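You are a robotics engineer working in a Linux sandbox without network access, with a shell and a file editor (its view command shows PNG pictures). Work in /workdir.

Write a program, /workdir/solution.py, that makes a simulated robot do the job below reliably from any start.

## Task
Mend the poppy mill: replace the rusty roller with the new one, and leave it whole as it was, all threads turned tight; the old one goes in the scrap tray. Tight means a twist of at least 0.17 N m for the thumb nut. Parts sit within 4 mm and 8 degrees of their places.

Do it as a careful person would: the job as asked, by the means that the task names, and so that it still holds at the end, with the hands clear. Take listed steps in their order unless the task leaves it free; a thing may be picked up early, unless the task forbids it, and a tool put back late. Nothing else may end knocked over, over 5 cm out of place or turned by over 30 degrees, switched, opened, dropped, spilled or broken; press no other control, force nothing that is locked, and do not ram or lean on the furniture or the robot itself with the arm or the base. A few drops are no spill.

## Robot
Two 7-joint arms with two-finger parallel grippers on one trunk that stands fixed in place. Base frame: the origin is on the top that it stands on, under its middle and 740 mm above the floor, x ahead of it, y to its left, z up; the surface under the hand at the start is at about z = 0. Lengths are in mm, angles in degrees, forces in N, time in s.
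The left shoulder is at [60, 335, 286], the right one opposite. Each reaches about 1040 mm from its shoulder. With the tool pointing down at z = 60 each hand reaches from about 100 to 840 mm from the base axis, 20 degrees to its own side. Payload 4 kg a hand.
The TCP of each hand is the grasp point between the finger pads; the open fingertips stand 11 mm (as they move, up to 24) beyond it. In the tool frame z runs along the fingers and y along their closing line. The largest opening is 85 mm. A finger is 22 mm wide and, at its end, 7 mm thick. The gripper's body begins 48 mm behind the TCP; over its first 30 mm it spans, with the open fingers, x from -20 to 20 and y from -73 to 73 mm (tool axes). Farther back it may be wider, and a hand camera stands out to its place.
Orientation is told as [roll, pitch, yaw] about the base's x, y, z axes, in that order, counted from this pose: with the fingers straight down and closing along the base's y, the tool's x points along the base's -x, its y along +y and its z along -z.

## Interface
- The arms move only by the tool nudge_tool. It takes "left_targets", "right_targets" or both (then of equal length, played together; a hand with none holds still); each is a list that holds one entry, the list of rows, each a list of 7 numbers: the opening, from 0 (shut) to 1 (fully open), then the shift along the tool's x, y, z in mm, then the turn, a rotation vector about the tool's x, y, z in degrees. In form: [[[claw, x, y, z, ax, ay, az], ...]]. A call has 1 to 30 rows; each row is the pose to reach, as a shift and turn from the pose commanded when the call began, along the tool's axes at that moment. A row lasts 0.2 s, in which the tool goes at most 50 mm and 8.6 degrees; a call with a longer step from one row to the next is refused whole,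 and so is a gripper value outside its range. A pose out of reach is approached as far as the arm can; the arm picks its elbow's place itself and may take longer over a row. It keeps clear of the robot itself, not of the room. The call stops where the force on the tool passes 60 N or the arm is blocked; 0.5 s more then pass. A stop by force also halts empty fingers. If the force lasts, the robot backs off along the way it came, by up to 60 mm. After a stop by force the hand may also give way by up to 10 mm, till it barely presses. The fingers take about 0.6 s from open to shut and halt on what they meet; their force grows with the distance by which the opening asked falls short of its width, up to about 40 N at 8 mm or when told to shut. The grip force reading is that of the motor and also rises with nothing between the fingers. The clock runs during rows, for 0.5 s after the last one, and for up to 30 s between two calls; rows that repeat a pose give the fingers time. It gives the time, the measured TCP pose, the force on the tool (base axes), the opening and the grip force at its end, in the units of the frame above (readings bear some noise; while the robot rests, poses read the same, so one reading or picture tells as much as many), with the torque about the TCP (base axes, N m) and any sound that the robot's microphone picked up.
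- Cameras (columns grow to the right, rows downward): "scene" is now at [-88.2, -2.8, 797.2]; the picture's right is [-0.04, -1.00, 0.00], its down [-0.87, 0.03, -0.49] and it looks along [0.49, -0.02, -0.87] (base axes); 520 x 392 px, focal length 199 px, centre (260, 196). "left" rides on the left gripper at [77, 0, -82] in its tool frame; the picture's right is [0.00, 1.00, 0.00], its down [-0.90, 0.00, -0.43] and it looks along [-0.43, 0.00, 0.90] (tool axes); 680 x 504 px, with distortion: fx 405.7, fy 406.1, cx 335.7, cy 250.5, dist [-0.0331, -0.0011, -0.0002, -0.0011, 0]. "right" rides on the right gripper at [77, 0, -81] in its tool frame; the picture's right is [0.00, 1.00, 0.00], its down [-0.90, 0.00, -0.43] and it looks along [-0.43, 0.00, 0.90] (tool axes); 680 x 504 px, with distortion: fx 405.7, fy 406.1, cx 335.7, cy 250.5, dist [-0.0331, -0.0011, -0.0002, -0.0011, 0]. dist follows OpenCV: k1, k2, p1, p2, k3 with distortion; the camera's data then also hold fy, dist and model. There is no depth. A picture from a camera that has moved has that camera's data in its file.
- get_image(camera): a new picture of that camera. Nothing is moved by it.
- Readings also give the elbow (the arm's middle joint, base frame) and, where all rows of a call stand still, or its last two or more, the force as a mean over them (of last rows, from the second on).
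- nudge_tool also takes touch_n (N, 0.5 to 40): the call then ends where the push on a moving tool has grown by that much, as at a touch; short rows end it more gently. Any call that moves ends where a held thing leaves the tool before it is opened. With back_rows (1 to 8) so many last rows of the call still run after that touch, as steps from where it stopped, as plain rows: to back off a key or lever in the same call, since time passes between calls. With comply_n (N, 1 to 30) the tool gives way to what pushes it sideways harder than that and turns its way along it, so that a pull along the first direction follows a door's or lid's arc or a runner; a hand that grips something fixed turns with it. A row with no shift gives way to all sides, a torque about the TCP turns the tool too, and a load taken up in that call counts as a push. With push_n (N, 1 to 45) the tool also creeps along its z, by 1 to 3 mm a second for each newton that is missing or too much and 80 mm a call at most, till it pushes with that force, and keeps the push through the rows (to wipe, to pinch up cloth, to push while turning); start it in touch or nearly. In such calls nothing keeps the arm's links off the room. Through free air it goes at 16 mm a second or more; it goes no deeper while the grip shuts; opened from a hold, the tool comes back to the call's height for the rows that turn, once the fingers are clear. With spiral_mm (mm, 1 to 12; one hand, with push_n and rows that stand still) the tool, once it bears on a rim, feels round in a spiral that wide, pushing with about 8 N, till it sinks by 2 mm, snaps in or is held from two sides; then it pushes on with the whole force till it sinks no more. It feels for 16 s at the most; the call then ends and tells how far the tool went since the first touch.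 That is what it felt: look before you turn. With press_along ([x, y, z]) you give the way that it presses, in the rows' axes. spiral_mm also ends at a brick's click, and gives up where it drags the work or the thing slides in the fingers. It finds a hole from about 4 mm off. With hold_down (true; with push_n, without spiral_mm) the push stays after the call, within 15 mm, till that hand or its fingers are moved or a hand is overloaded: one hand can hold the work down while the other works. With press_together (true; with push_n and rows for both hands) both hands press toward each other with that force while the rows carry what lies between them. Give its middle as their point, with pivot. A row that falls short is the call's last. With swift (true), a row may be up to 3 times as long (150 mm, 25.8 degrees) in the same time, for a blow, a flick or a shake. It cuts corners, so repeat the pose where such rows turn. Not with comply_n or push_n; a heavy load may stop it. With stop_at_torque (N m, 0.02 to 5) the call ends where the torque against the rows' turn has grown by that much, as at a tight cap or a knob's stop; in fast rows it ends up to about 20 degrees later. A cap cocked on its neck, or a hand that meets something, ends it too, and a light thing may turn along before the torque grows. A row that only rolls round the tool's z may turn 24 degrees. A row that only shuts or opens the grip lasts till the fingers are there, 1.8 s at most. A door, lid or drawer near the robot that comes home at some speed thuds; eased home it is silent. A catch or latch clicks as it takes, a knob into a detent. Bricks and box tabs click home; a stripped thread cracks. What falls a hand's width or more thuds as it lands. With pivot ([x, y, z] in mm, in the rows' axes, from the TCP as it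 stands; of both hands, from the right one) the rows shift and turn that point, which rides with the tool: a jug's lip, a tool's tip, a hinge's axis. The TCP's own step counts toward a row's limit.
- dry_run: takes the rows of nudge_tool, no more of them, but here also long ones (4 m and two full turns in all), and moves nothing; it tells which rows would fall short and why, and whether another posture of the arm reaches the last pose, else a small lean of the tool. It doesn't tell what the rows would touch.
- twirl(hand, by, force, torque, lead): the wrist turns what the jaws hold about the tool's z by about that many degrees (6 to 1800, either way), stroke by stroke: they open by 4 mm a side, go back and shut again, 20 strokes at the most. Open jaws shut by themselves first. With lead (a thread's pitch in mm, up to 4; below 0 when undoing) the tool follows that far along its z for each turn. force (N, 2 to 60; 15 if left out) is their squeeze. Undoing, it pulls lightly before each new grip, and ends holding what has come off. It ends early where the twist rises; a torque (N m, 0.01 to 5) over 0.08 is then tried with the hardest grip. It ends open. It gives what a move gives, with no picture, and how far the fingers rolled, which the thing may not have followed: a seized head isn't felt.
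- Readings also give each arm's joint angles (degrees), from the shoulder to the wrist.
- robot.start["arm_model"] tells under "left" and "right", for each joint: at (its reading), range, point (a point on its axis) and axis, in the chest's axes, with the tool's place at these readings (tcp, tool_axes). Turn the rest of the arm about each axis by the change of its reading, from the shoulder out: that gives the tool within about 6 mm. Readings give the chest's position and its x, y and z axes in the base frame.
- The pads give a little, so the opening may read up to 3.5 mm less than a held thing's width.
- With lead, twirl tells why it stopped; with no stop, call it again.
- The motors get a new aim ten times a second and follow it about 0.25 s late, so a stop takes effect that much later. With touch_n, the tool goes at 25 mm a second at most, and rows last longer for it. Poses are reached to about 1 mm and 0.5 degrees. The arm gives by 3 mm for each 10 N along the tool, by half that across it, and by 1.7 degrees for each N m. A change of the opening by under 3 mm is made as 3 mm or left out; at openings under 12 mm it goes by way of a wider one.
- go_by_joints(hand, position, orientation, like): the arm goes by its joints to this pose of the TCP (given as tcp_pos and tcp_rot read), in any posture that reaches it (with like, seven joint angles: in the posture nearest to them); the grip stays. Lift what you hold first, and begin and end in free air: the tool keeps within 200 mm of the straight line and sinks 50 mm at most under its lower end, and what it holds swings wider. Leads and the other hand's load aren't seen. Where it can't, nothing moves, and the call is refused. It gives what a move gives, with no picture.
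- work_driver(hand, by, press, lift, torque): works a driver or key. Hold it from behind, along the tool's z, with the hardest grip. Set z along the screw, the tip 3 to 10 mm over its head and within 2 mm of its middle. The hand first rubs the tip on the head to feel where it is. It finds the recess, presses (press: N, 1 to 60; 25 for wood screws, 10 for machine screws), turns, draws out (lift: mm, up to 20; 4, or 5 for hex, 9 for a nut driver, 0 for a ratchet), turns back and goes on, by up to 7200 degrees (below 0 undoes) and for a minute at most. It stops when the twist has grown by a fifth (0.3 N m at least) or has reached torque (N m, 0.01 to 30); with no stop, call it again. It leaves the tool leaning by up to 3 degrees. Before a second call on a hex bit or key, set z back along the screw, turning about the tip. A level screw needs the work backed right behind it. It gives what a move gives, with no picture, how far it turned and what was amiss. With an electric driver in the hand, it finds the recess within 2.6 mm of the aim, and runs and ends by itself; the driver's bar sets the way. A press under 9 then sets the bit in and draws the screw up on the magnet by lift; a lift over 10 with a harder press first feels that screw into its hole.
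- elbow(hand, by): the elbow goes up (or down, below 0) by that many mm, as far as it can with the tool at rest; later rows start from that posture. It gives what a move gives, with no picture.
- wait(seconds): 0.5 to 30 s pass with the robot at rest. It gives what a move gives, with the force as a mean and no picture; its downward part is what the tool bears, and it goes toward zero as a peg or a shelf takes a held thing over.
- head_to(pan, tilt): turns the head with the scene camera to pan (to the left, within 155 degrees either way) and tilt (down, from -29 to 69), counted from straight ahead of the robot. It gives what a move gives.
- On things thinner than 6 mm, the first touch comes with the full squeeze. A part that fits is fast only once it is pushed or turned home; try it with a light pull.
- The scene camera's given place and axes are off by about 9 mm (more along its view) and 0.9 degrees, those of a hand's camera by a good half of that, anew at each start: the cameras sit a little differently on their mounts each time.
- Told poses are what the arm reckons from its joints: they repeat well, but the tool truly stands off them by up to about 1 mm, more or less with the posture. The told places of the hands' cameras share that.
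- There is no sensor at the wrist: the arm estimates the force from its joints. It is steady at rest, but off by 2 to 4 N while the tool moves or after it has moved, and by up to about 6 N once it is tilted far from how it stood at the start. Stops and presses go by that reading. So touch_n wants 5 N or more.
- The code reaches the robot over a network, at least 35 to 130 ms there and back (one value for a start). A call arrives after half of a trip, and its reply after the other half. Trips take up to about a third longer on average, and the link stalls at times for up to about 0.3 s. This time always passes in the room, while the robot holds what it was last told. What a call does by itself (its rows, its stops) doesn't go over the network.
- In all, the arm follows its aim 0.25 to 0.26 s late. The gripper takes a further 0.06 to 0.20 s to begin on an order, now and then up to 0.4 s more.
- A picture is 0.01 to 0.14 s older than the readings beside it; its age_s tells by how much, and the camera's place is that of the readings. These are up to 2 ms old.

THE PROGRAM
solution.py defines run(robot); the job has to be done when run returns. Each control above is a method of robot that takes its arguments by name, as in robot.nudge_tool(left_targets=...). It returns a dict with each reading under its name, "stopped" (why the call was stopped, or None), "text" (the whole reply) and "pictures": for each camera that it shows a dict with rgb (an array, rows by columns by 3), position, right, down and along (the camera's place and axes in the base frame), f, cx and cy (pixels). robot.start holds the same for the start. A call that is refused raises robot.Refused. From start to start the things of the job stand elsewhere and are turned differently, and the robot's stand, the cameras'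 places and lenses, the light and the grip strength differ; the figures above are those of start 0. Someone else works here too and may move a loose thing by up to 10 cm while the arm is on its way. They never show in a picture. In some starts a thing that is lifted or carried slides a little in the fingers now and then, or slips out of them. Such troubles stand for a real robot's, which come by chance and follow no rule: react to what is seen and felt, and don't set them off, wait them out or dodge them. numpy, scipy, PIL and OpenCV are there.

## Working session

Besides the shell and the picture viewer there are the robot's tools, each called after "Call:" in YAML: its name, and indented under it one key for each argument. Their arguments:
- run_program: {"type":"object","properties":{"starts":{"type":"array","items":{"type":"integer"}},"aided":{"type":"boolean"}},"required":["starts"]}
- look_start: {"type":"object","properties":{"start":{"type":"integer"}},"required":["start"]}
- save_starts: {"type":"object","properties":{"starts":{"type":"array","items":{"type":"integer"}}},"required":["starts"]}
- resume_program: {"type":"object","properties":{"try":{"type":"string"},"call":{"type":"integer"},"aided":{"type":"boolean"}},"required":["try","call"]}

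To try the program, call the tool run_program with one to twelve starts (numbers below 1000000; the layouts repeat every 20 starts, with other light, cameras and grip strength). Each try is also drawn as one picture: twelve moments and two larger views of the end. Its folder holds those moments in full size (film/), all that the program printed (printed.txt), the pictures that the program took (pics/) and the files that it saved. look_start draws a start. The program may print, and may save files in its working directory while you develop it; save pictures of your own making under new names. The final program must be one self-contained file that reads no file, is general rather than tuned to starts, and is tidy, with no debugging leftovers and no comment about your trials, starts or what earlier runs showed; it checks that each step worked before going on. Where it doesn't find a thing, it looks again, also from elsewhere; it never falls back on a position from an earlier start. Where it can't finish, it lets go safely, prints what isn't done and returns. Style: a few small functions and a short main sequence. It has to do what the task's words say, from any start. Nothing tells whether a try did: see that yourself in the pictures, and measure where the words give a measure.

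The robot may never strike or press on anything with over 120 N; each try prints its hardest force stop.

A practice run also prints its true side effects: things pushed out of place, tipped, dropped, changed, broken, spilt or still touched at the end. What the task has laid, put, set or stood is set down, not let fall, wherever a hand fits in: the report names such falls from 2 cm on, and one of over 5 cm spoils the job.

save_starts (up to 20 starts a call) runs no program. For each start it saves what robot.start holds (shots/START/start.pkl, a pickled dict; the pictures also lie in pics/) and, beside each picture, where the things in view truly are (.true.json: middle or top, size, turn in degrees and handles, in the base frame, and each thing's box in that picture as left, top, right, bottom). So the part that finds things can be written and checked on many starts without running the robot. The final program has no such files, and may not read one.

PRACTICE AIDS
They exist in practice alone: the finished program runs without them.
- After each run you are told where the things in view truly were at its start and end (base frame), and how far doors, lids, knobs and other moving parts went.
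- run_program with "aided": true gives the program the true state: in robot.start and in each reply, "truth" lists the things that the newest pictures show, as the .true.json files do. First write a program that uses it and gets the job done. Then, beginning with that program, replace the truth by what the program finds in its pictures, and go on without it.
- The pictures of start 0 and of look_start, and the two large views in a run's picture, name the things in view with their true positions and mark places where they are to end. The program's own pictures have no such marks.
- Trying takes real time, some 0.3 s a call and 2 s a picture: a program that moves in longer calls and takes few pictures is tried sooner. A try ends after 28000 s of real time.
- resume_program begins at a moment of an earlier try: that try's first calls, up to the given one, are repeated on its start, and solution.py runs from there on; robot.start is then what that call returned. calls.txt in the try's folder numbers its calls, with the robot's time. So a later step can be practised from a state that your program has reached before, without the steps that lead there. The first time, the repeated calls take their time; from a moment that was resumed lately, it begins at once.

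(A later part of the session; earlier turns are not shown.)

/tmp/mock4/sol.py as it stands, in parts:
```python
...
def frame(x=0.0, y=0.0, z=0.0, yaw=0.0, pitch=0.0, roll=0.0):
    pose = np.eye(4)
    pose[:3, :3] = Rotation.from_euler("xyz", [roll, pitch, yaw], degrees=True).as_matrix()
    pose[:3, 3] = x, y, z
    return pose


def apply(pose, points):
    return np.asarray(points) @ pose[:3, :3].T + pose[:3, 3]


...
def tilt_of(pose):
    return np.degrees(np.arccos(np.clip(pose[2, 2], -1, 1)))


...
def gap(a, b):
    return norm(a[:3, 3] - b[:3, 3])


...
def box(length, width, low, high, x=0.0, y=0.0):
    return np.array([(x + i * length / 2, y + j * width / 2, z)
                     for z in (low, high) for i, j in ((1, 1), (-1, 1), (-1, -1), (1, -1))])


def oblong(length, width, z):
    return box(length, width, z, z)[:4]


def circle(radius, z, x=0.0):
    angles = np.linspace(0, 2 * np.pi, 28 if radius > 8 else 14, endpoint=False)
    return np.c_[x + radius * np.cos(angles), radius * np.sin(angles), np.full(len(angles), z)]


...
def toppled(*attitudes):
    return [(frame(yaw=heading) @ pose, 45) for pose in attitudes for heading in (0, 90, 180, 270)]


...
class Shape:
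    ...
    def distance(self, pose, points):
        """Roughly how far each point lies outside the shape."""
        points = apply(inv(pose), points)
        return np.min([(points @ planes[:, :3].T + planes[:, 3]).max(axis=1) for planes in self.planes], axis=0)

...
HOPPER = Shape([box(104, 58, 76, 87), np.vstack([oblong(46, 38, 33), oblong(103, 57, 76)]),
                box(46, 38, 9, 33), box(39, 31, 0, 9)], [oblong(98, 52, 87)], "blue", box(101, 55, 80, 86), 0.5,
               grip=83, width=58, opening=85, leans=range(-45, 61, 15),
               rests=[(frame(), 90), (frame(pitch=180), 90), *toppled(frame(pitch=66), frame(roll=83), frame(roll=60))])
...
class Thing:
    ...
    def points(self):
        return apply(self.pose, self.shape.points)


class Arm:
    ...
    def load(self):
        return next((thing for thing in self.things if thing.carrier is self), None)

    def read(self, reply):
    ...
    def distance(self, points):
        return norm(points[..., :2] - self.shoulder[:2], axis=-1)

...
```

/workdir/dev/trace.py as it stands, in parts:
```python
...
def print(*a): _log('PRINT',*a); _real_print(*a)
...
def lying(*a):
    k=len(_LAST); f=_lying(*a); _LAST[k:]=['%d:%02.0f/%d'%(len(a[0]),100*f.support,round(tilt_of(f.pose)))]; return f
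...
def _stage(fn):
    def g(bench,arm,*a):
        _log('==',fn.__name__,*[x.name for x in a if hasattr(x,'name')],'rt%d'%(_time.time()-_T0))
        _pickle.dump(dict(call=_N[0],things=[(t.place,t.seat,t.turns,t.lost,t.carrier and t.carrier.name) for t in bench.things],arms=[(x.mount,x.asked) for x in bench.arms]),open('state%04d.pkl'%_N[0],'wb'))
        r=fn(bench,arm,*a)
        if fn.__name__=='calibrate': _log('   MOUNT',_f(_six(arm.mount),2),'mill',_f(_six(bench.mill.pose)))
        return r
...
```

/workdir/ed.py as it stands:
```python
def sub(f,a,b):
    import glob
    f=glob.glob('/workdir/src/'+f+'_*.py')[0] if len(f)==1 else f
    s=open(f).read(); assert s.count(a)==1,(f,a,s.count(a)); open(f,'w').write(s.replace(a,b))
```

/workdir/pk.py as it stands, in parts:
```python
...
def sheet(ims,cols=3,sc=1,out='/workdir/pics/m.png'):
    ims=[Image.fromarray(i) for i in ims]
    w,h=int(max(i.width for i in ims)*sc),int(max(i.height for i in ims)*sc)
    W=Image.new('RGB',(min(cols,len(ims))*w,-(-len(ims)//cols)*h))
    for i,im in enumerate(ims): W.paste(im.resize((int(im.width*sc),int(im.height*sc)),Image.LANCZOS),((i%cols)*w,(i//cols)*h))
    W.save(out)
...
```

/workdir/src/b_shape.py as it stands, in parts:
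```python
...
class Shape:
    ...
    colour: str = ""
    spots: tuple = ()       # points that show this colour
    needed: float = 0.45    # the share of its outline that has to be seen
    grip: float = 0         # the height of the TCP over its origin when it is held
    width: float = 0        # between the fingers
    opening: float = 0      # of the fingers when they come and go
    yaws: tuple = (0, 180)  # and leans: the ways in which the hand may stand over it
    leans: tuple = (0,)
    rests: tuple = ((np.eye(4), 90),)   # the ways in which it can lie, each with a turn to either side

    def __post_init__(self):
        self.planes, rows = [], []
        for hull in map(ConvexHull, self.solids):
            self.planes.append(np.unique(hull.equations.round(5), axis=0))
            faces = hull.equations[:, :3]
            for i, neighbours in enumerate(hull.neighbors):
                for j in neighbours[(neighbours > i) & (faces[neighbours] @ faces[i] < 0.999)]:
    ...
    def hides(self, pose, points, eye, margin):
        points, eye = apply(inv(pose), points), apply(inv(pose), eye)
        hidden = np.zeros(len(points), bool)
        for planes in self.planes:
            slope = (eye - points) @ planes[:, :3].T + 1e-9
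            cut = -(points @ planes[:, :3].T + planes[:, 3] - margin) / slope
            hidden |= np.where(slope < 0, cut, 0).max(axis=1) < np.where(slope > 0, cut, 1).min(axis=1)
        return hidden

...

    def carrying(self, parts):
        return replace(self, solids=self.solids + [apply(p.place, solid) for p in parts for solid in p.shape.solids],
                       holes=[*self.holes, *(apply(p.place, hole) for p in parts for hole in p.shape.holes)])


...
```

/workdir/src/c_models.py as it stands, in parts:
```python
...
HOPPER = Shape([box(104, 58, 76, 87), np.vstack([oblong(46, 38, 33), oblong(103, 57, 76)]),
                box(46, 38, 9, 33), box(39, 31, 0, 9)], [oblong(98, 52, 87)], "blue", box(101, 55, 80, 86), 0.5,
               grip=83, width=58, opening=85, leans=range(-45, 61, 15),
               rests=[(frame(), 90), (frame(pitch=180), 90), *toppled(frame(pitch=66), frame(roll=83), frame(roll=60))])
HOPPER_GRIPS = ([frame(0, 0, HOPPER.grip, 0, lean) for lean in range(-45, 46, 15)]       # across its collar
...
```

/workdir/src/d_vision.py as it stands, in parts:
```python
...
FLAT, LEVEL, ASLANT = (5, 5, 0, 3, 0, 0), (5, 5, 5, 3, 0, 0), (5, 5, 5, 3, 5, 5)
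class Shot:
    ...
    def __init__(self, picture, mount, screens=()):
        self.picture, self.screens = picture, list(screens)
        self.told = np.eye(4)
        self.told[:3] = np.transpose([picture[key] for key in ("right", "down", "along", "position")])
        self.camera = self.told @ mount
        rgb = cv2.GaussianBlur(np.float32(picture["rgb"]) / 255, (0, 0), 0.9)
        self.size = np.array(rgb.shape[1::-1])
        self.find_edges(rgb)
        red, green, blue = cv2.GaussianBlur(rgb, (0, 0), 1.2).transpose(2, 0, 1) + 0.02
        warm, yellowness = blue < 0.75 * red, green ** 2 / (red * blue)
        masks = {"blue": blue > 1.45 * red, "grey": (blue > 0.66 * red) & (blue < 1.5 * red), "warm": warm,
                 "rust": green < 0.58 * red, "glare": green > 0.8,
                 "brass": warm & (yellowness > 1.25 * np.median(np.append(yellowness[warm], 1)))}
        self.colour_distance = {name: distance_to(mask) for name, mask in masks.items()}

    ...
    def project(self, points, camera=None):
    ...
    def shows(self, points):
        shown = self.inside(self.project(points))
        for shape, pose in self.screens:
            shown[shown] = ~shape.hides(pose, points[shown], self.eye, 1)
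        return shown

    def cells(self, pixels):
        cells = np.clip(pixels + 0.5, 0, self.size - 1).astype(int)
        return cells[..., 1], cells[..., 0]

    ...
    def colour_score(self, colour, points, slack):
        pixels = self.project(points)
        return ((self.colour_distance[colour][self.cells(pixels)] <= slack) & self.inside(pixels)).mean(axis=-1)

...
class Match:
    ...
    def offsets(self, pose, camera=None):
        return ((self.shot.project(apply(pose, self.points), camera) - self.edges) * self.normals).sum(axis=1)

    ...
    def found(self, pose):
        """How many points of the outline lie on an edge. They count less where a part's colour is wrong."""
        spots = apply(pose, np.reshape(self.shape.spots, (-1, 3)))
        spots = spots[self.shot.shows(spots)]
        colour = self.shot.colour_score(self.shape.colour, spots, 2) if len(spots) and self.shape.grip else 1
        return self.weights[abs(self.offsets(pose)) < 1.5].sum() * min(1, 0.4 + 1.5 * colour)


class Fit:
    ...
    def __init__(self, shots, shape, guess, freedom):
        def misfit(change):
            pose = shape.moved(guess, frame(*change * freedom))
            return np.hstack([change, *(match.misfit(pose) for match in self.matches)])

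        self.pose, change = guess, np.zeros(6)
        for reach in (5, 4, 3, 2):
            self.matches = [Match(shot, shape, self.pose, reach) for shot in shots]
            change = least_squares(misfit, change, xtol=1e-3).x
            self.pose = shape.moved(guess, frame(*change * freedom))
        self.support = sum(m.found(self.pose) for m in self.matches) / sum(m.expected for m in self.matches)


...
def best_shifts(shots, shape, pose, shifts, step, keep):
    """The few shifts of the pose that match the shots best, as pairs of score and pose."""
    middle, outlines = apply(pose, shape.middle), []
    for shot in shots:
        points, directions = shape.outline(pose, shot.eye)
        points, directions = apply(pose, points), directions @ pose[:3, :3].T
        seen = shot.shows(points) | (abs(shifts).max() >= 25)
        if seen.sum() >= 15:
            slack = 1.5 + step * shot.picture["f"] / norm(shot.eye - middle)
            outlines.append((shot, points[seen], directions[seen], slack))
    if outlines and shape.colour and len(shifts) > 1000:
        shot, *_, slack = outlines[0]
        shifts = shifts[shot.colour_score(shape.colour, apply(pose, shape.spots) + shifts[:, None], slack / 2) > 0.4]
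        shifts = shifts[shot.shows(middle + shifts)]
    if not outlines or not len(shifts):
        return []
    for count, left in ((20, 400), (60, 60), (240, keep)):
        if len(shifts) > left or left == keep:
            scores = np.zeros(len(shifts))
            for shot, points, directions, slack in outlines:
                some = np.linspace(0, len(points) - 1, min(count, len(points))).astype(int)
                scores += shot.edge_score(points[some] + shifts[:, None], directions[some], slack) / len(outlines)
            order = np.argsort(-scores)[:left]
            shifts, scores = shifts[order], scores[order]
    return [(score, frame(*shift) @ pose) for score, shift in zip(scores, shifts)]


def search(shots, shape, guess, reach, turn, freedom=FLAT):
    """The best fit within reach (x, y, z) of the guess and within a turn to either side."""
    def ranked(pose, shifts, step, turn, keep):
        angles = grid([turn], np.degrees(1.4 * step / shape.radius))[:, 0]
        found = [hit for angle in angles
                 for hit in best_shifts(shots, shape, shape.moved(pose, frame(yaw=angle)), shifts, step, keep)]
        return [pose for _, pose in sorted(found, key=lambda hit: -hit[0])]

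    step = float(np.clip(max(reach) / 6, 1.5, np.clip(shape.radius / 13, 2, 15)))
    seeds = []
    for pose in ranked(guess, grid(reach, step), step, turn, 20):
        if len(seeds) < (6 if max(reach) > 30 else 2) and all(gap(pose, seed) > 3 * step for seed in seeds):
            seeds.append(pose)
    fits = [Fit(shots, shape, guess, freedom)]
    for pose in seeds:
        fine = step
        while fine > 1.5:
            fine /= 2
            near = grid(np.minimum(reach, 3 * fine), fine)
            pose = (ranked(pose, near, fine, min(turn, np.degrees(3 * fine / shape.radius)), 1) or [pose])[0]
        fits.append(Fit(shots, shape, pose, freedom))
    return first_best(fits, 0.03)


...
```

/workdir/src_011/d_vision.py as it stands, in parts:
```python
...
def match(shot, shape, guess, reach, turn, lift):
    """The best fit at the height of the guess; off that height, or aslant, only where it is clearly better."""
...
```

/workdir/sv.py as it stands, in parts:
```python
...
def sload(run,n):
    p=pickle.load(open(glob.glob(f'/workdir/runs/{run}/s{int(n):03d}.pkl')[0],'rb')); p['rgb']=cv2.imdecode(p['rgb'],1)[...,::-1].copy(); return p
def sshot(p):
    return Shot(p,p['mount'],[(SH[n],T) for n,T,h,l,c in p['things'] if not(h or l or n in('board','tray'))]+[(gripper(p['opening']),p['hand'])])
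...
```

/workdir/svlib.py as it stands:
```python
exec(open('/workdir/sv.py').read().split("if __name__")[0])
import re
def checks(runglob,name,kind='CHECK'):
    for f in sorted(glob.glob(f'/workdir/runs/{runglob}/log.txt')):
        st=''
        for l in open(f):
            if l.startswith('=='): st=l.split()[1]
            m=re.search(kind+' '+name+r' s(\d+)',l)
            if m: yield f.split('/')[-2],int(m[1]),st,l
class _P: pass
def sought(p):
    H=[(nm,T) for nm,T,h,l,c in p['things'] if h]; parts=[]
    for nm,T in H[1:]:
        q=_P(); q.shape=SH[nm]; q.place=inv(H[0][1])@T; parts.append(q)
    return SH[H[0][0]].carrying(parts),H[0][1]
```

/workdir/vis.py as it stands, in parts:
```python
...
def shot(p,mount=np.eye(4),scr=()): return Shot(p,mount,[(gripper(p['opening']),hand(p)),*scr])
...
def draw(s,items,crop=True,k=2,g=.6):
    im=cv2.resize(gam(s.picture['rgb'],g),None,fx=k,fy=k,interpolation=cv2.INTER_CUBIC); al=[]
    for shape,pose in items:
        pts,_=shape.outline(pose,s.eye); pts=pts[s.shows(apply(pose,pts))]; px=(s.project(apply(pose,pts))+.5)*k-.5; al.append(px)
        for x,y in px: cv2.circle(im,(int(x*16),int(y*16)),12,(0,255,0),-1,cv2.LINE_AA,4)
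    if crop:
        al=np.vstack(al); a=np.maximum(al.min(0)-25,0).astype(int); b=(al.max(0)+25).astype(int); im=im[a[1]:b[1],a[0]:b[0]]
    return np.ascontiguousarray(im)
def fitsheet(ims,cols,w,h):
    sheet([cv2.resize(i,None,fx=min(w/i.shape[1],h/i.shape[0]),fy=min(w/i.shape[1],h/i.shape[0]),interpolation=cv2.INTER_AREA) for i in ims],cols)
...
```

View /workdir/pics/m.png

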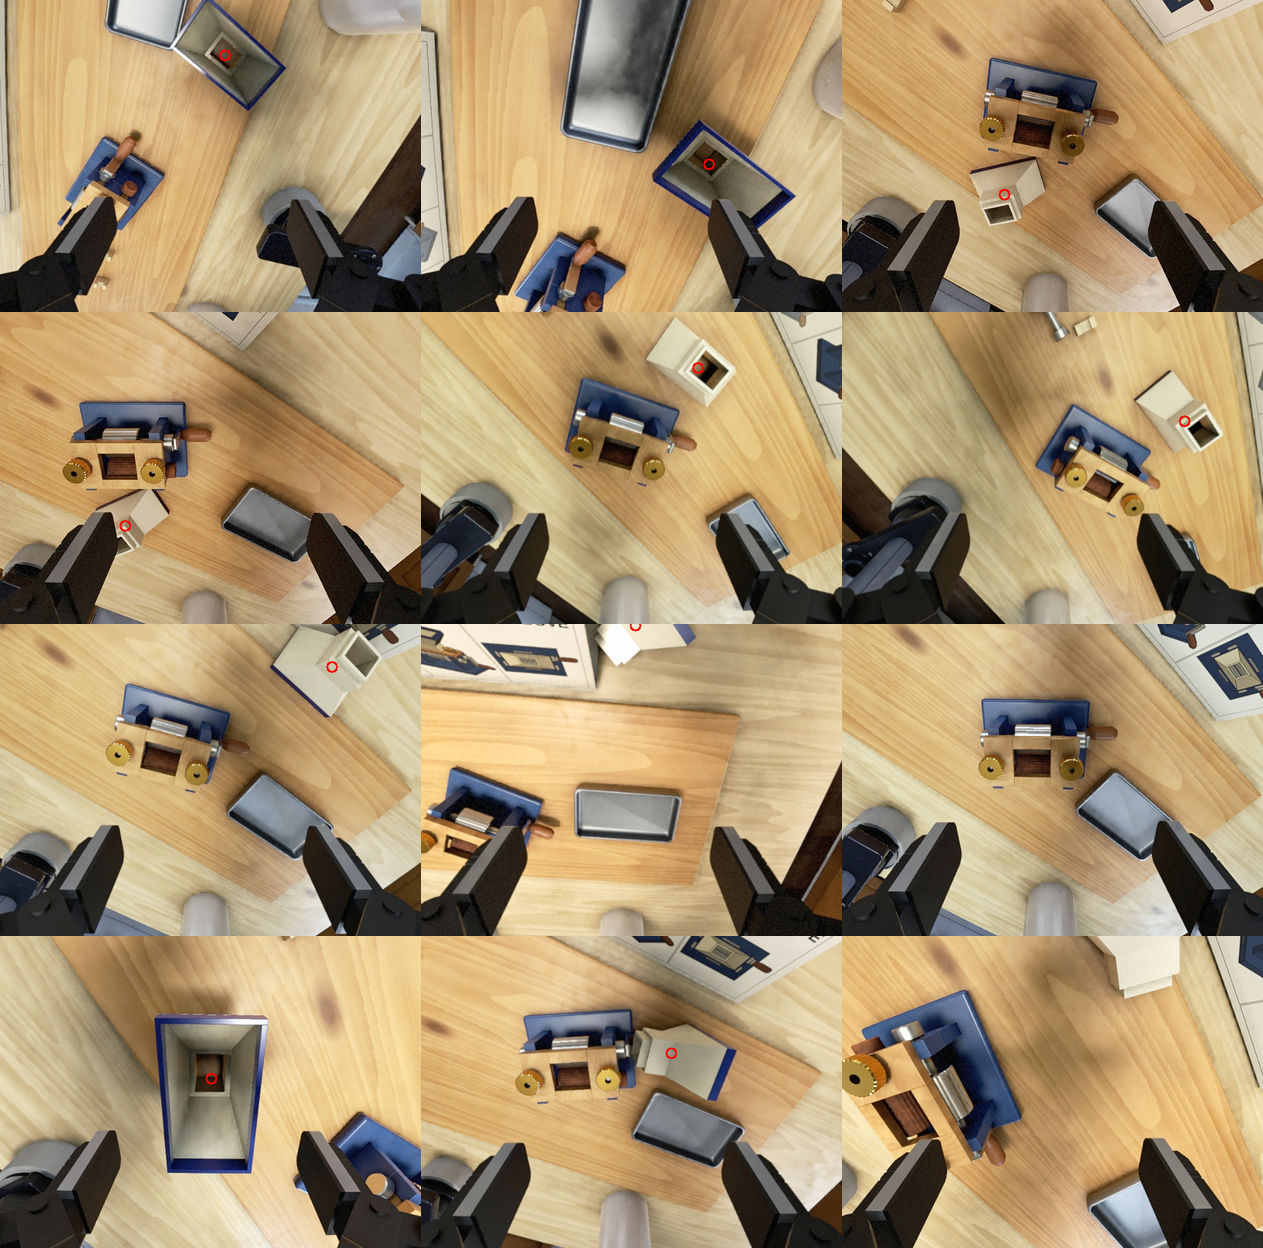

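```bash
cd /workdir; cat > t_hop2.py <<'E'
exec(open('/workdir/svlib.py').read())
import sys
ims=[]
for a in sys.argv[2:]:
    run,n=a.split(':'); p=sload(f'014_start{run}',n); s=sshot(p); T=[t for t in p['truth'] if t['name']=='poppy hopper']; last=sought(p)[1]
    t0=time.process_time(); f=lying([s],HOPPER,frame(*last[:2,3],14),(170,170,0),ASLANT); m=f.matches[0]
    print(a,'%.2f'%f.support,apply(f.pose,(0,0,43.7)).round(),round(tilt_of(f.pose)),T and [T[0][k] for k in('centre','tilt')],'seen %d/%d'%(s.shows(apply(f.pose,m.points)).sum(),len(m.points)),'cpu%.0f'%(time.process_time()-t0))
    ims.append(draw(s,[(HOPPER,f.pose)],k=3))
pickle.dump(ims,open('/tmp/ims%s.pkl'%sys.argv[1],'wb'))
E
(python3 t_hop2.py 1 411:25 401:33 402:19 & python3 t_hop2.py 2 418:19 403:19 409:30; wait); python3 -c "
exec(open('/workdir/svlib.py').read())
fitsheet(pickle.load(open('/tmp/ims1.pkl','rb'))+pickle.load(open('/tmp/ims2.pkl','rb')),3,400,330)"; grep -h REFUSED runs/014_*/log.txt | cut -c1-200 | sort | uniq -c | head; python3 lv.py 014/400 'REFUSED' 6 1 | cut -c1-170
```

```text
418:19 0.72 [ 369. -145.   49.] 11 [[397.0, -245.0, 72.0], 99] seen 210/292 cpu19
403:19 0.68 [368. -61.  66.] 9 [[525.0, -168.0, 50.0], 161] seen 280/292 cpu20
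409:30 0.69 [ 364. -124.   54.] 47 [[617.0, -304.0, 24.0], 82] seen 232/292 cpu20
411:25 0.77 [326. -75.  50.] 9 [[469.0, -4.0, 38.0], 74] seen 182/292 cpu18
401:33 0.84 [355. -30.  42.] 7 [[220.0, -94.0, 58.0], 180] seen 183/292 cpu19
402:19 0.82 [303. -16.  35.] 14 [[409.0, -25.0, 58.0], 180] seen 192/292 cpu23
      1 #118 REFUSED go_by_joints it found no way there; nothing moved
      1 #121 REFUSED go_by_joints it found no way there; nothing moved
      1 #132 REFUSED go_by_joints it found no way there; nothing moved
      1 #140 REFUSED go_by_joints it found no way there; nothing moved
      1 #171 REFUSED go_by_joints it found no way there; nothing moved
      1 #30 REFUSED go_by_joints it found no way there; nothing moved
#113 r c1.0 z-154 > 191.7 -119.7 300.0 y150 o84.8 F -1 -1 -1 
#114 r go_by > 319.9 -570.1 300.0 y140 o84.8 F -1 0 1 J -42 7 2 100 -0 73 3
#115 l go_by > 200.7 -149.4 280.2 y106 o85.2 F -1 -2 0 J 84 28 18 76 -8 78 7
#117 l go_by > 282.9 -224.9 209.8 y104 o85.2 F 0 -2 -2 J 75 44 16 60 -11 78 14
#118 l c1.0 z27 > 280.7 -224.5 183.0 y104 o85.2 F -2 -2 1 
#120 l c1.0 z-27 > 281.5 -224.9 210.7 y104 o85.2 F 0 -1 0 
#121 REFUSED go_by_joints it found no way there; nothing moved
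#122 l c1.0 z-89 > 282.2 -224.4 300.0 y104 o85.2 F -1 -2 1 
```

View /workdir/pics/m.png

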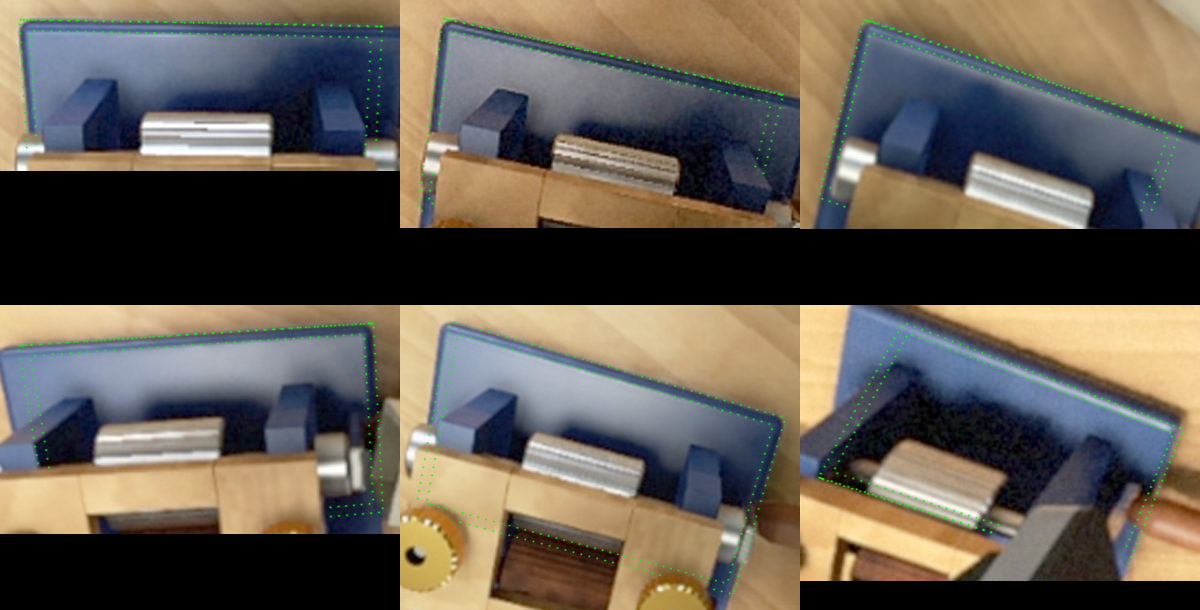

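```bash
cd /workdir; cat > t_prof.py <<'E'
exec(open('/workdir/svlib.py').read())
import cProfile,pstats
p=sload('014_start418',19); s=sshot(p); last=sought(p)[1]
cProfile.run('lying([s],HOPPER,frame(*last[:2,3],14),(170,170,0),ASLANT)','/tmp/prof')
pstats.Stats('/tmp/prof').sort_stats('cumtime').print_stats(22)
E
python3 t_prof.py | cut -c1-130 | tail -26 &
python3 - <<'E'
exec(open('/workdir/svlib.py').read())
ims=[]
for run,n in ((400,29),(401,33),(402,19),(403,19),(409,30),(418,19),(405,22),(405,30),(413,24),(415,19),(417,19),(407,19),(409,22),(411,28),(417,27),(415,30)):
    p=sload(f'014_start{run}',n); s=sshot(p); T=[t for t in p['truth'] if t['name']=='poppy hopper']
    rgb=cv2.GaussianBlur(np.float32(p['rgb'])/255,(0,0),1.5)+.02; r=rgb[...,2]/rgb[...,0]; lo=np.percentile(r,20)
    im=gam(p['rgb'],.7).copy(); m=(r>1.6*lo)&(r<1.2); im[m]=im[m]*.4+np.array((0,150,0)); print(run,'%.2f'%lo,end='; ')
    if T: cv2.circle(im,tuple(int(v) for v in s.project(np.array(T[0]['centre']))),8,(255,0,0),3)
    ims.append(im)
sheet(ims,4,.47)
E
wait
```

```text
400 0.47; 401 0.37; 402 0.42; 403 0.45; 409 0.43; 418 0.43; 405 0.43; 405 0.42; 413 0.44; 415 0.45; 417 0.47; 407 0.42; 409 0.41; 411 0.46; 417 0.51; 415 0.47; 
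   ncalls  tottime  percall  cumtime  percall filename:lineno(function)
        1    0.000    0.000   23.508   23.508 {built-in method builtins.exec}
        1    0.000    0.000   23.508   23.508 <string>:1(<module>)
        1    0.001    0.001   23.508   23.508 <string>:223(lying)
       39    0.007    0.000   23.505    0.603 <string>:195(search)
      149    0.011    0.000   14.591    0.098 <string>:149(__init__)
      207    0.010    0.000    8.871    0.043 <string>:197(ranked)
     1153    0.363    0.000    8.766    0.008 <string>:168(best_shifts)
    49483    0.302    0.000    8.285    0.000 <string>:150(misfit)
    19437    2.743    0.000    6.291    0.000 <string>:80(hides)
     2211    0.156    0.000    5.830    0.003 <string>:58(shows)
```

View /workdir/pics/m.png

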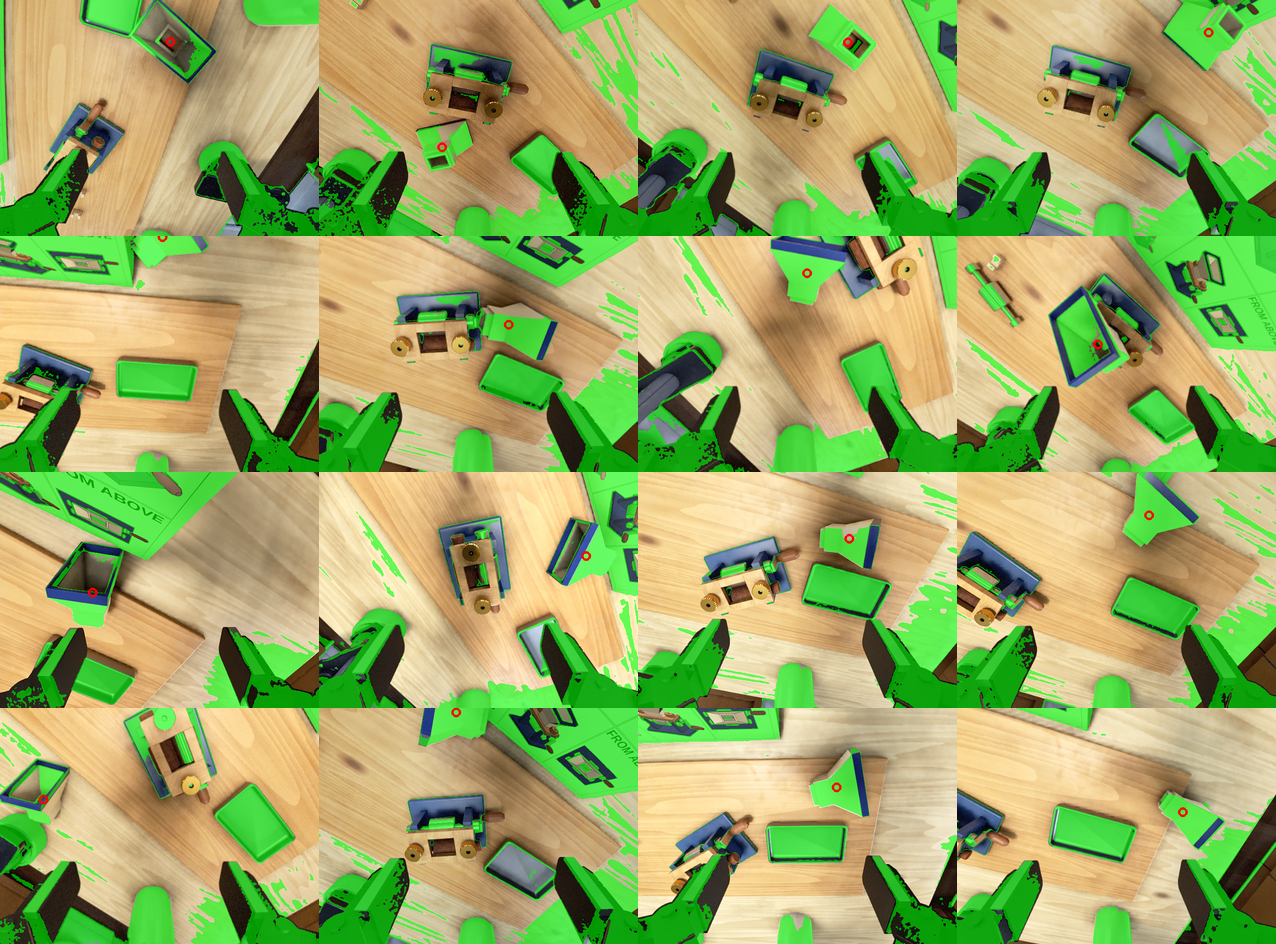

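```bash
cd /workdir; python3 - <<'E'
from ed import sub
sub('d','''                 "rust": green < 0.58 * red, "glare": green > 0.8,
''','''                 "rust": green < 0.58 * red, "glare": green > 0.8, "cool": blue / red > 1.5 * np.percentile(blue / red, 20),
''')
sub('d','''    def cells(self, pixels):''','''    def has_room(self, shape, pose):
        return all(shape.distance(pose, apply(at, other.points[::3])).min() > -7.5 for other, at in self.screens)

    def cells(self, pixels):''')
sub('d','xtol=1e-3).x','xtol=1e-3, max_nfev=4).x')
sub('d','''        self.support = sum(m.found(self.pose) for m in self.matches) / sum(m.expected for m in self.matches)
''','''        found = sum(match.found(self.pose) for match in self.matches) * shots[0].has_room(shape, self.pose)
        self.support = found / sum(match.expected for match in self.matches)
''')
sub('d','''        seen = shot.shows(points) | (abs(shifts).max() >= 25)
''','''        seen = shot.shows(points) if abs(shifts).max() < 25 else np.full(len(points), True)
''')
sub('d','''        if len(seeds) < (6 if max(reach) > 30 else 2) and all(gap(pose, seed) > 3 * step for seed in seeds):
            seeds.append(pose)
''','''        if len(seeds) < (6 if max(reach) > 30 else 2) and all(gap(pose, seed) > 3 * step for seed in seeds):
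            seeds += [pose] if shots[0].has_room(shape, pose) else []
''')
sub('c','''"blue", box(101, 55, 80, 86), 0.5,''','''"cool", np.vstack([oblong(98, 52, 82), oblong(40, 32, 15)]), 0.55,''')
sub('c','''toppled(frame(pitch=66), frame''','''toppled(frame(pitch=66), frame(pitch=95), frame''')
E
cat > t_hop2.py <<'E'
exec(open('/workdir/svlib.py').read())
import sys
ims=[]; _r=rocked; L=[]
def rocked(a,b,f):
    g=_r(a,b,f); L.append('%02.0f/%d>%02.0f/%d'%(100*f.support,tilt_of(f.pose),100*g.support,tilt_of(g.pose))+'*'*int(norm(apply(g.pose,(0,0,43.7))-T['centre'])<35)); return g
for a in sys.argv[2:]:
    run,n=a.split(':'); p=sload(f'014_start{run}',n); s=sshot(p); T=[t for t in p['truth'] if t['name']=='poppy hopper'][0]; last=sought(p)[1][:2,3]; last=last+np.sign(T['centre'][:2]-last)*np.maximum(0,abs(T['centre'][:2]-last)-130); L.clear()
    t0=time.process_time(); f=lying([s],HOPPER,frame(*last,14),(170,170,0),ASLANT); m=f.matches[0]
    print(a,*L,'err',(apply(f.pose,(0,0,43.7))-T['centre']).round(),T['tilt'],'seen %d/%d'%(s.shows(apply(f.pose,m.points)).sum(),len(m.points)),'cpu%.0f'%(time.process_time()-t0))
    ims.append(draw(s,[(HOPPER,f.pose)],k=3))
pickle.dump(ims,open('/tmp/ims%s.pkl'%sys.argv[1],'wb'))
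E
cat > t_hop2.sh <<'E'
python3 t_hop2.py 1 411:25 401:33 402:19 400:29 405:22 415:19 409:22 411:28 > /tmp/o1 & python3 t_hop2.py 2 418:19 403:19 409:30 401:36 402:22 407:19 417:27 415:30 > /tmp/o2; wait; cat /tmp/o1 /tmp/o2; python3 -c "
exec(open('/workdir/svlib.py').read())
fitsheet(pickle.load(open('/tmp/ims1.pkl','rb'))+pickle.load(open('/tmp/ims2.pkl','rb')),6,210,190)"
E
bash t_hop2.sh
```

```text
411:25 67/5>67/5 60/67>60/67 53/67>57/68 err [-148. -218.   23.] 74 seen 294/350 cpu22
401:33 90/179>90/179* 57/0>57/0 43/68>65/76 err [1. 0. 2.] 180 seen 517/517 cpu24
402:19 85/179>85/179* 51/65>55/65 50/79>50/79 err [0. 1. 2.] 180 seen 596/596 cpu21
400:29 99/0>99/0* 48/84>48/84* 47/179>59/168* err [-1. -1. -1.] 0 seen 235/244 cpu21
405:22 77/84>82/76* 76/84>82/76* 67/1>77/8 err [-1.  0.  1.] 77 seen 460/493 cpu24
415:19 63/81>70/92* 63/81>69/93* 54/3>65/3 err [ 8. -7. -1.] 82 seen 463/463 cpu23
409:22 68/66>73/66* 54/66>72/66* 53/67>53/67 err [-1.  1. -1.] 66 seen 528/534 cpu23
411:28 52/1>58/14 49/59>60/58 45/79>51/91 err [-172. -268.  -25.] 74 seen 495/495 cpu26
418:19 79/100>79/100* 58/5>72/20 53/58>53/58 err [0. 1. 1.] 99 seen 484/484 cpu26
403:19 62/8>64/17 57/65>57/65 53/65>59/66 err [-174.  -66.   16.] 161 seen 258/319 cpu24
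409:30 59/58>75/38 59/61>74/49 56/85>63/84 err [-231.    0.   50.] 82 seen 244/244 cpu25
401:36 95/179>95/179* 50/68>50/68 48/0>52/8 err [ 2. -0.  3.] 180 seen 297/484 cpu22
402:22 89/179>89/179* 58/63>58/63* 54/59>54/59 err [-1.  2.  4.] 180 seen 508/508 cpu20
407:19 86/81>86/81* 59/2>65/3 58/60>67/59 err [0. 0. 4.] 84 seen 402/445 cpu25
417:27 82/81>82/81* 67/74>83/81* 64/54>64/54 err [0. 1. 0.] 82 seen 424/424 cpu23
415:30 73/70>82/78* 68/57>68/57 64/84>81/78* err [ 0.  0. -0.] 78 seen 492/492 cpu25
```

View /workdir/pics/m.png

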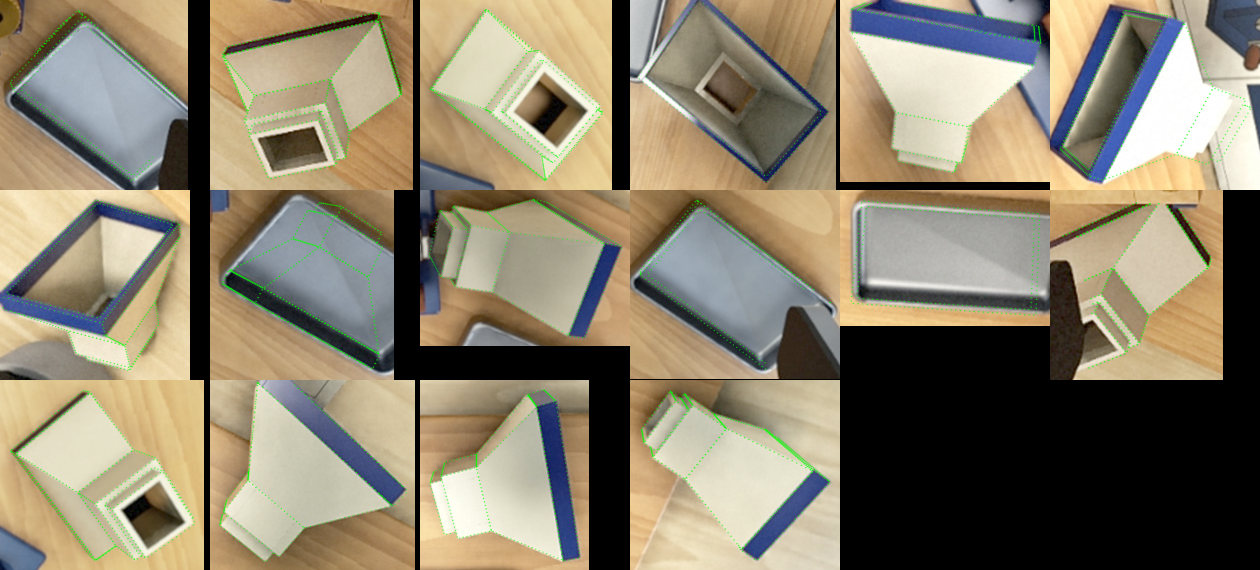

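```bash
cd /workdir; python3 - <<'E'
from ed import sub
sub('d','''"glare": green > 0.8, "cool": blue / red > 1.5 * np.percentile(blue / red, 20),
''','''"glare": green > 0.8,
                 "cream": (blue > 1.5 * np.percentile(blue / red, 20) * red) & (blue < 1.15 * red),
''')
sub('c','''"cool", np.vstack([oblong(98, 52, 82), oblong(40, 32, 15)]), 0.55,
               grip=83, width=58, opening=85, leans=range(-45, 61, 15),
''','''"blue", box(101, 55, 80, 86), 0.55,
               grip=83, width=58, opening=85, leans=range(-45, 61, 15), underside=("cream", box(40, 30, 15, 55)),
''')
sub('b','''    rests: tuple''','''    underside: tuple = ()   # another colour and its points, for views from below its top
    rests: tuple''')
sub('b','''    def carrying(self, parts):''','''    def patch(self, pose, eye):
        """A colour that it shows to the eye, and some points of that colour."""
        from_below = self.underside and apply(inv(pose), eye)[2] < self.grip
        colour, spots = self.underside if from_below else (self.colour, self.spots)
        return colour, apply(pose, np.reshape(spots, (-1, 3)))

    def carrying(self, parts):''')
sub('d','''        spots = apply(pose, np.reshape(self.shape.spots, (-1, 3)))
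        spots = spots[self.shot.shows(spots)]
        colour = self.shot.colour_score(self.shape.colour, spots, 2) if len(spots) and self.shape.grip else 1
        return self.weights[abs(self.offsets(pose)) < 1.5].sum() * min(1, 0.4 + 1.5 * colour)
''','''        colour, spots = self.shape.patch(pose, self.shot.eye)
        spots = spots[self.shot.shows(spots)]
        score = self.shot.colour_score(colour, spots, 2) if len(spots) and self.shape.grip else 1
        return self.weights[abs(self.offsets(pose)) < 1.5].sum() * min(1, 0.4 + 1.5 * score)
''')
sub('d','''        shifts = shifts[shot.colour_score(shape.colour, apply(pose, shape.spots) + shifts[:, None], slack / 2) > 0.4]
''','''        colour, spots = shape.patch(pose, shot.eye)
        shifts = shifts[shot.colour_score(colour, spots + shifts[:, None], slack / 2) > 0.4]
''')
sub('b','''        hidden = np.zeros(len(points), bool)
        for planes in self.planes:
            slope = (eye - points) @ planes[:, :3].T + 1e-9
            cut = -(points @ planes[:, :3].T + planes[:, 3] - margin) / slope
            hidden |= np.where(slope < 0, cut, 0).max(axis=1) < np.where(slope > 0, cut, 1).min(axis=1)
''','''        hidden = np.zeros(len(points), bool)
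        for planes in self.planes:
            slope = planes[:, :3] @ (eye - points).T + 1e-9
            cut = (margin - planes[:, :3] @ points.T - planes[:, 3:]) / slope
            hidden |= np.where(slope < 0, cut, 0).max(axis=0) < np.where(slope > 0, cut, 1).min(axis=0)
''')
E
sed -i "s/sort_stats('cumtime').print_stats(22)/sort_stats('cumtime').print_stats('string',20)/" t_prof.py; python3 t_prof.py | cut -c1-100 | tail -23; bash t_hop2.sh
```

```text
   ncalls  tottime  percall  cumtime  percall filename:lineno(function)
        1    0.000    0.000   23.628   23.628 <string>:1(<module>)
        1    0.001    0.001   23.628   23.628 <string>:229(lying)
       68    0.014    0.000   23.622    0.347 <string>:201(search)
      284    0.013    0.000   11.779    0.041 <string>:203(ranked)
     1528    0.626    0.000   11.643    0.008 <string>:173(best_shifts)
      268    0.019    0.000   11.479    0.043 <string>:153(__init__)
        3    0.001    0.000    8.356    2.785 <string>:242(rocked)
     3018    0.238    0.000    5.778    0.002 <string>:59(shows)
    26744    4.193    0.000    5.764    0.000 <string>:81(hides)
     2062    1.513    0.001    5.343    0.003 <string>:77(edge_score)
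    30009    0.180    0.000    4.927    0.000 <string>:154(misfit)
    40279    1.935    0.000    4.301    0.000 <string>:46(project)
     1072    0.035    0.000    3.717    0.003 <string>:122(__init__)
    60018    0.021    0.000    2.788    0.000 <string>:156(<genexpr>)
    30009    0.176    0.000    2.767    0.000 <string>:135(misfit)
    30277    0.117    0.000    2.615    0.000 <string>:132(offsets)
     3134    0.461    0.000    2.591    0.001 <string>:72(pixels_and_normals)
   176729    1.809    0.000    1.832    0.000 <string>:38(apply)
    75001    1.063    0.000    1.510    0.000 <string>:31(frame)
    32659    0.188    0.000    1.243    0.000 <string>:67(moved)


411:25 38/81>48/80 38/65>48/78 36/176>53/167 err [  54. -192.   15.] 74 seen 450/519 cpu17
401:33 90/179>90/179* 49/66>68/64 48/64>48/64 err [1. 0. 2.] 180 seen 517/517 cpu15
402:19 85/179>85/179* 46/95>69/97* 38/80>38/80 err [0. 1. 2.] 180 seen 596/596 cpu16
400:29 99/0>99/0* 52/93>71/91 46/84>58/84* err [-1. -1. -1.] 0 seen 235/244 cpu15
405:22 77/84>82/76* 76/84>82/76* 61/65>82/76* err [-1.  0.  1.] 77 seen 460/493 cpu17
415:19 63/81>70/92* 63/81>69/93* 45/94>50/82 err [ 8. -7. -1.] 82 seen 463/463 cpu17
409:22 68/66>73/66* 54/66>72/66* 47/61>49/61 err [-1.  1. -1.] 66 seen 528/534 cpu16
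411:28 39/91>42/80 38/93>52/93 38/94>42/106 err [  10. -186.   36.] 74 seen 484/484 cpu18
418:19 79/100>79/100* 47/94>67/94 39/64>59/65 err [0. 1. 1.] 99 seen 484/484 cpu20
403:19 43/96>43/96* 39/97>66/72 37/178>79/162* err [-1.  1.  4.] 161 seen 515/515 cpu18
409:30 59/61>59/61 47/178>55/170 46/1>60/21 err [-216.  154.   52.] 82 seen 380/423 cpu17
401:36 95/179>95/179* 45/62>53/60 44/63>53/60 err [ 2. -0.  3.] 180 seen 297/484 cpu15
402:22 89/179>89/179* 36/81>38/93 34/69>34/69 err [-1.  2.  4.] 180 seen 508/508 cpu15
407:19 86/81>86/81* 51/0>70/16 47/94>47/94 err [0. 0. 4.] 84 seen 402/445 cpu17
417:27 82/81>82/81* 52/65>60/65 52/83>62/83 err [0. 1. 0.] 82 seen 424/424 cpu18
415:30 64/84>81/78* 43/62>81/78* 38/98>38/98* err [ 0.  0. -1.] 78 seen 492/492 cpu19
```

```bash
cd /workdir; for s in 400 401 405 407 409 413 415 417; do echo -n "$s: "; grep -E "CHECK|FIND hopper|== " runs/014_start$s/log.txt | awk '/==/{printf "%s ",$2} /FIND/{printf "F "} /CHECK/{printf "%s%s ", substr($2,1,1),$4}' | sed 's/calibrate //g'; echo; done; python3 lv.py 014/407 'not where' 9 14 | cut -c1-150; grep -h -B1 REFUSED runs/014_start4{01,02,03,05,07,09,11,13,15,17,18}/log.txt | cut -c1-140
```

```text
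400: pick m85 h95 h92 F pick h91 h95 park h95 pick h18 F 
401: pick m87 h99 h95 F pick h58 h54 park h92 pick h98 h93 F 
405: pick m81 h97 h95 F pick h58 h71 park h91 pick h97 h91 F pick h88 h97 park h98 pick h95 h94 F pick h99 h99 park h99 pick h03 F pick h99 h99 install h99 m75 m66 h99 
407: pick m85 h98 h99 F pick h72 h58 park F pick h69 h48 F pick h70 h64 park h84 pick h99 h99 install h99 m77 m85 h98 
409: pick m84 h95 h86 F pick h83 h80 park h86 pick h98 h65 F 
413: pick m90 h99 h98 F pick h65 h54 park F pick h74 h57 park h72 pick h99 h97 install h98 m82 m87 h99 
415: pick m86 h99 h97 F pick h51 h86 park h71 pick h98 h97 F pick h99 h99 park h95 pick h99 h92 install h99 m79 m84 h98 
417: pick m87 h95 h95 F pick h81 h96 park h99 pick h99 h99 F pick h46 F pick h56 h50 park h59 pick h99 h99 F 
#125 r c1.0 z-27 > 553.1 -23.7 210.1 y-140 o85.1 F -2 1 0 
#126 r go_by > 468.7 -5.1 209.9 y-108 o85.1 F 0 0 0 J 51 34 21 79 -12 69 43
#127 r c1.0 z-0 > 469.8 -6.1 210.0 y0,-21,-108 o85.1 F -3 0 1 
#128 r c1.0 z93 > 469.3 -5.0 109.6 y-0,-21,-108 o85.1 F -2 0 1 
   CHECK hopper s33 69 at 463.6 -22.6 31.3 161.8 0 81.3 moved 0.1 0 0.3 0 ERR 0.5 0.3 -0.2
#130 r c1.0 z19 > 469.5 -4.4 89.3 y-0,-21,-108 o85.1 F -2 0 1 
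#131 r c1.0 z0 > 469.7 -5.3 89.6 y0,-21,-108 o85.1 F -2 0 0 
#132 r c1.0 z28t > 469.6 -4.5 59.4 y0,-21,-108 o85.1 F -1 1 2 
   CHECK hopper s34 48 at 463.6 -22.6 31.3 161.8 0 81.3 moved 0 0 0 0 ERR 0.5 0.3 -0.2
PRINT On the way to install the hopper: the hopper is not where it was
#134 r c1.0 z-206 > 468.9 -5.4 280.5 y0,-21,-108 o85.1 F -1 0 0 
#135 r c1.0 z0 > 468.7 -4.3 280.0 y-108 o85.1 F -3 0 0 
#136 r go_by > 487.7 -4.1 279.4 y-142 o85.1 F -2 -1 1 J 51 34 26 67 -14 82 11
#138 r go_by > 448.1 98.6 209.5 y-140 o85.1 F -2 0 0 J 59 42 23 66 -16 76 3
#139 r c1.0 z26 > 448.5 98.0 183.2 y-140 o85.1 F -4 0 1 
#141 r c1.0 z-27 > 448.4 98.6 210.6 y-140 o85.1 F -2 0 0 
#142 r go_by > 551.5 -23.6 209.8 y-140 o85.1 F -2 2 1 J 42 42 21 65 -15 76 18
#143 r c1.0 z27 > 551.7 -24.2 182.5 y-140 o85.1 F -2 0 3 
   FIND hopper s37 1:83/81 07 15 83 r83/81 01 at 463.6 -23 31.7 161.7 -0.1 81.2 moved -0.1 0.4 -0.3 0.1 ERR 0.5 0.9 0.4 tilt81/82
== pick hopper rt1539
#145 r c1.0 z-28 > 551.9 -24.3 211.1 y-140 o85.1 F -2 1 0 
#146 r go_by > 469.1 -5.4 209.7 y-108 o85.1 F -2 1 -1 J 52 34 22 79 -13 69 44
#147 r c1.0 z-0 > 469.2 -5.3 210.7 y0,-21,-108 o85.1 F -3 1 2 
#148 r c1.0 z94 > 470.0 -5.1 109.0 y-0,-21,-108 o85.1 F -2 1 1 
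#29 t84 l go_by > 319.6 570.7 299.7 | 0.1 -0.3 -140.0 o 85.2 F 1 -0 -1 J -41 8 2 100 -0 73 3
#30 REFUSED go_by_joints it found no way there; nothing moved
--
#117 t436 r go_by > 319.8 -570.2 299.6 | -0.1 0.1 139.9 o 84.7 F 0 1 -0 J -42 7 1 100 -0 72 3
#118 REFUSED go_by_joints it found no way there; nothing moved
```

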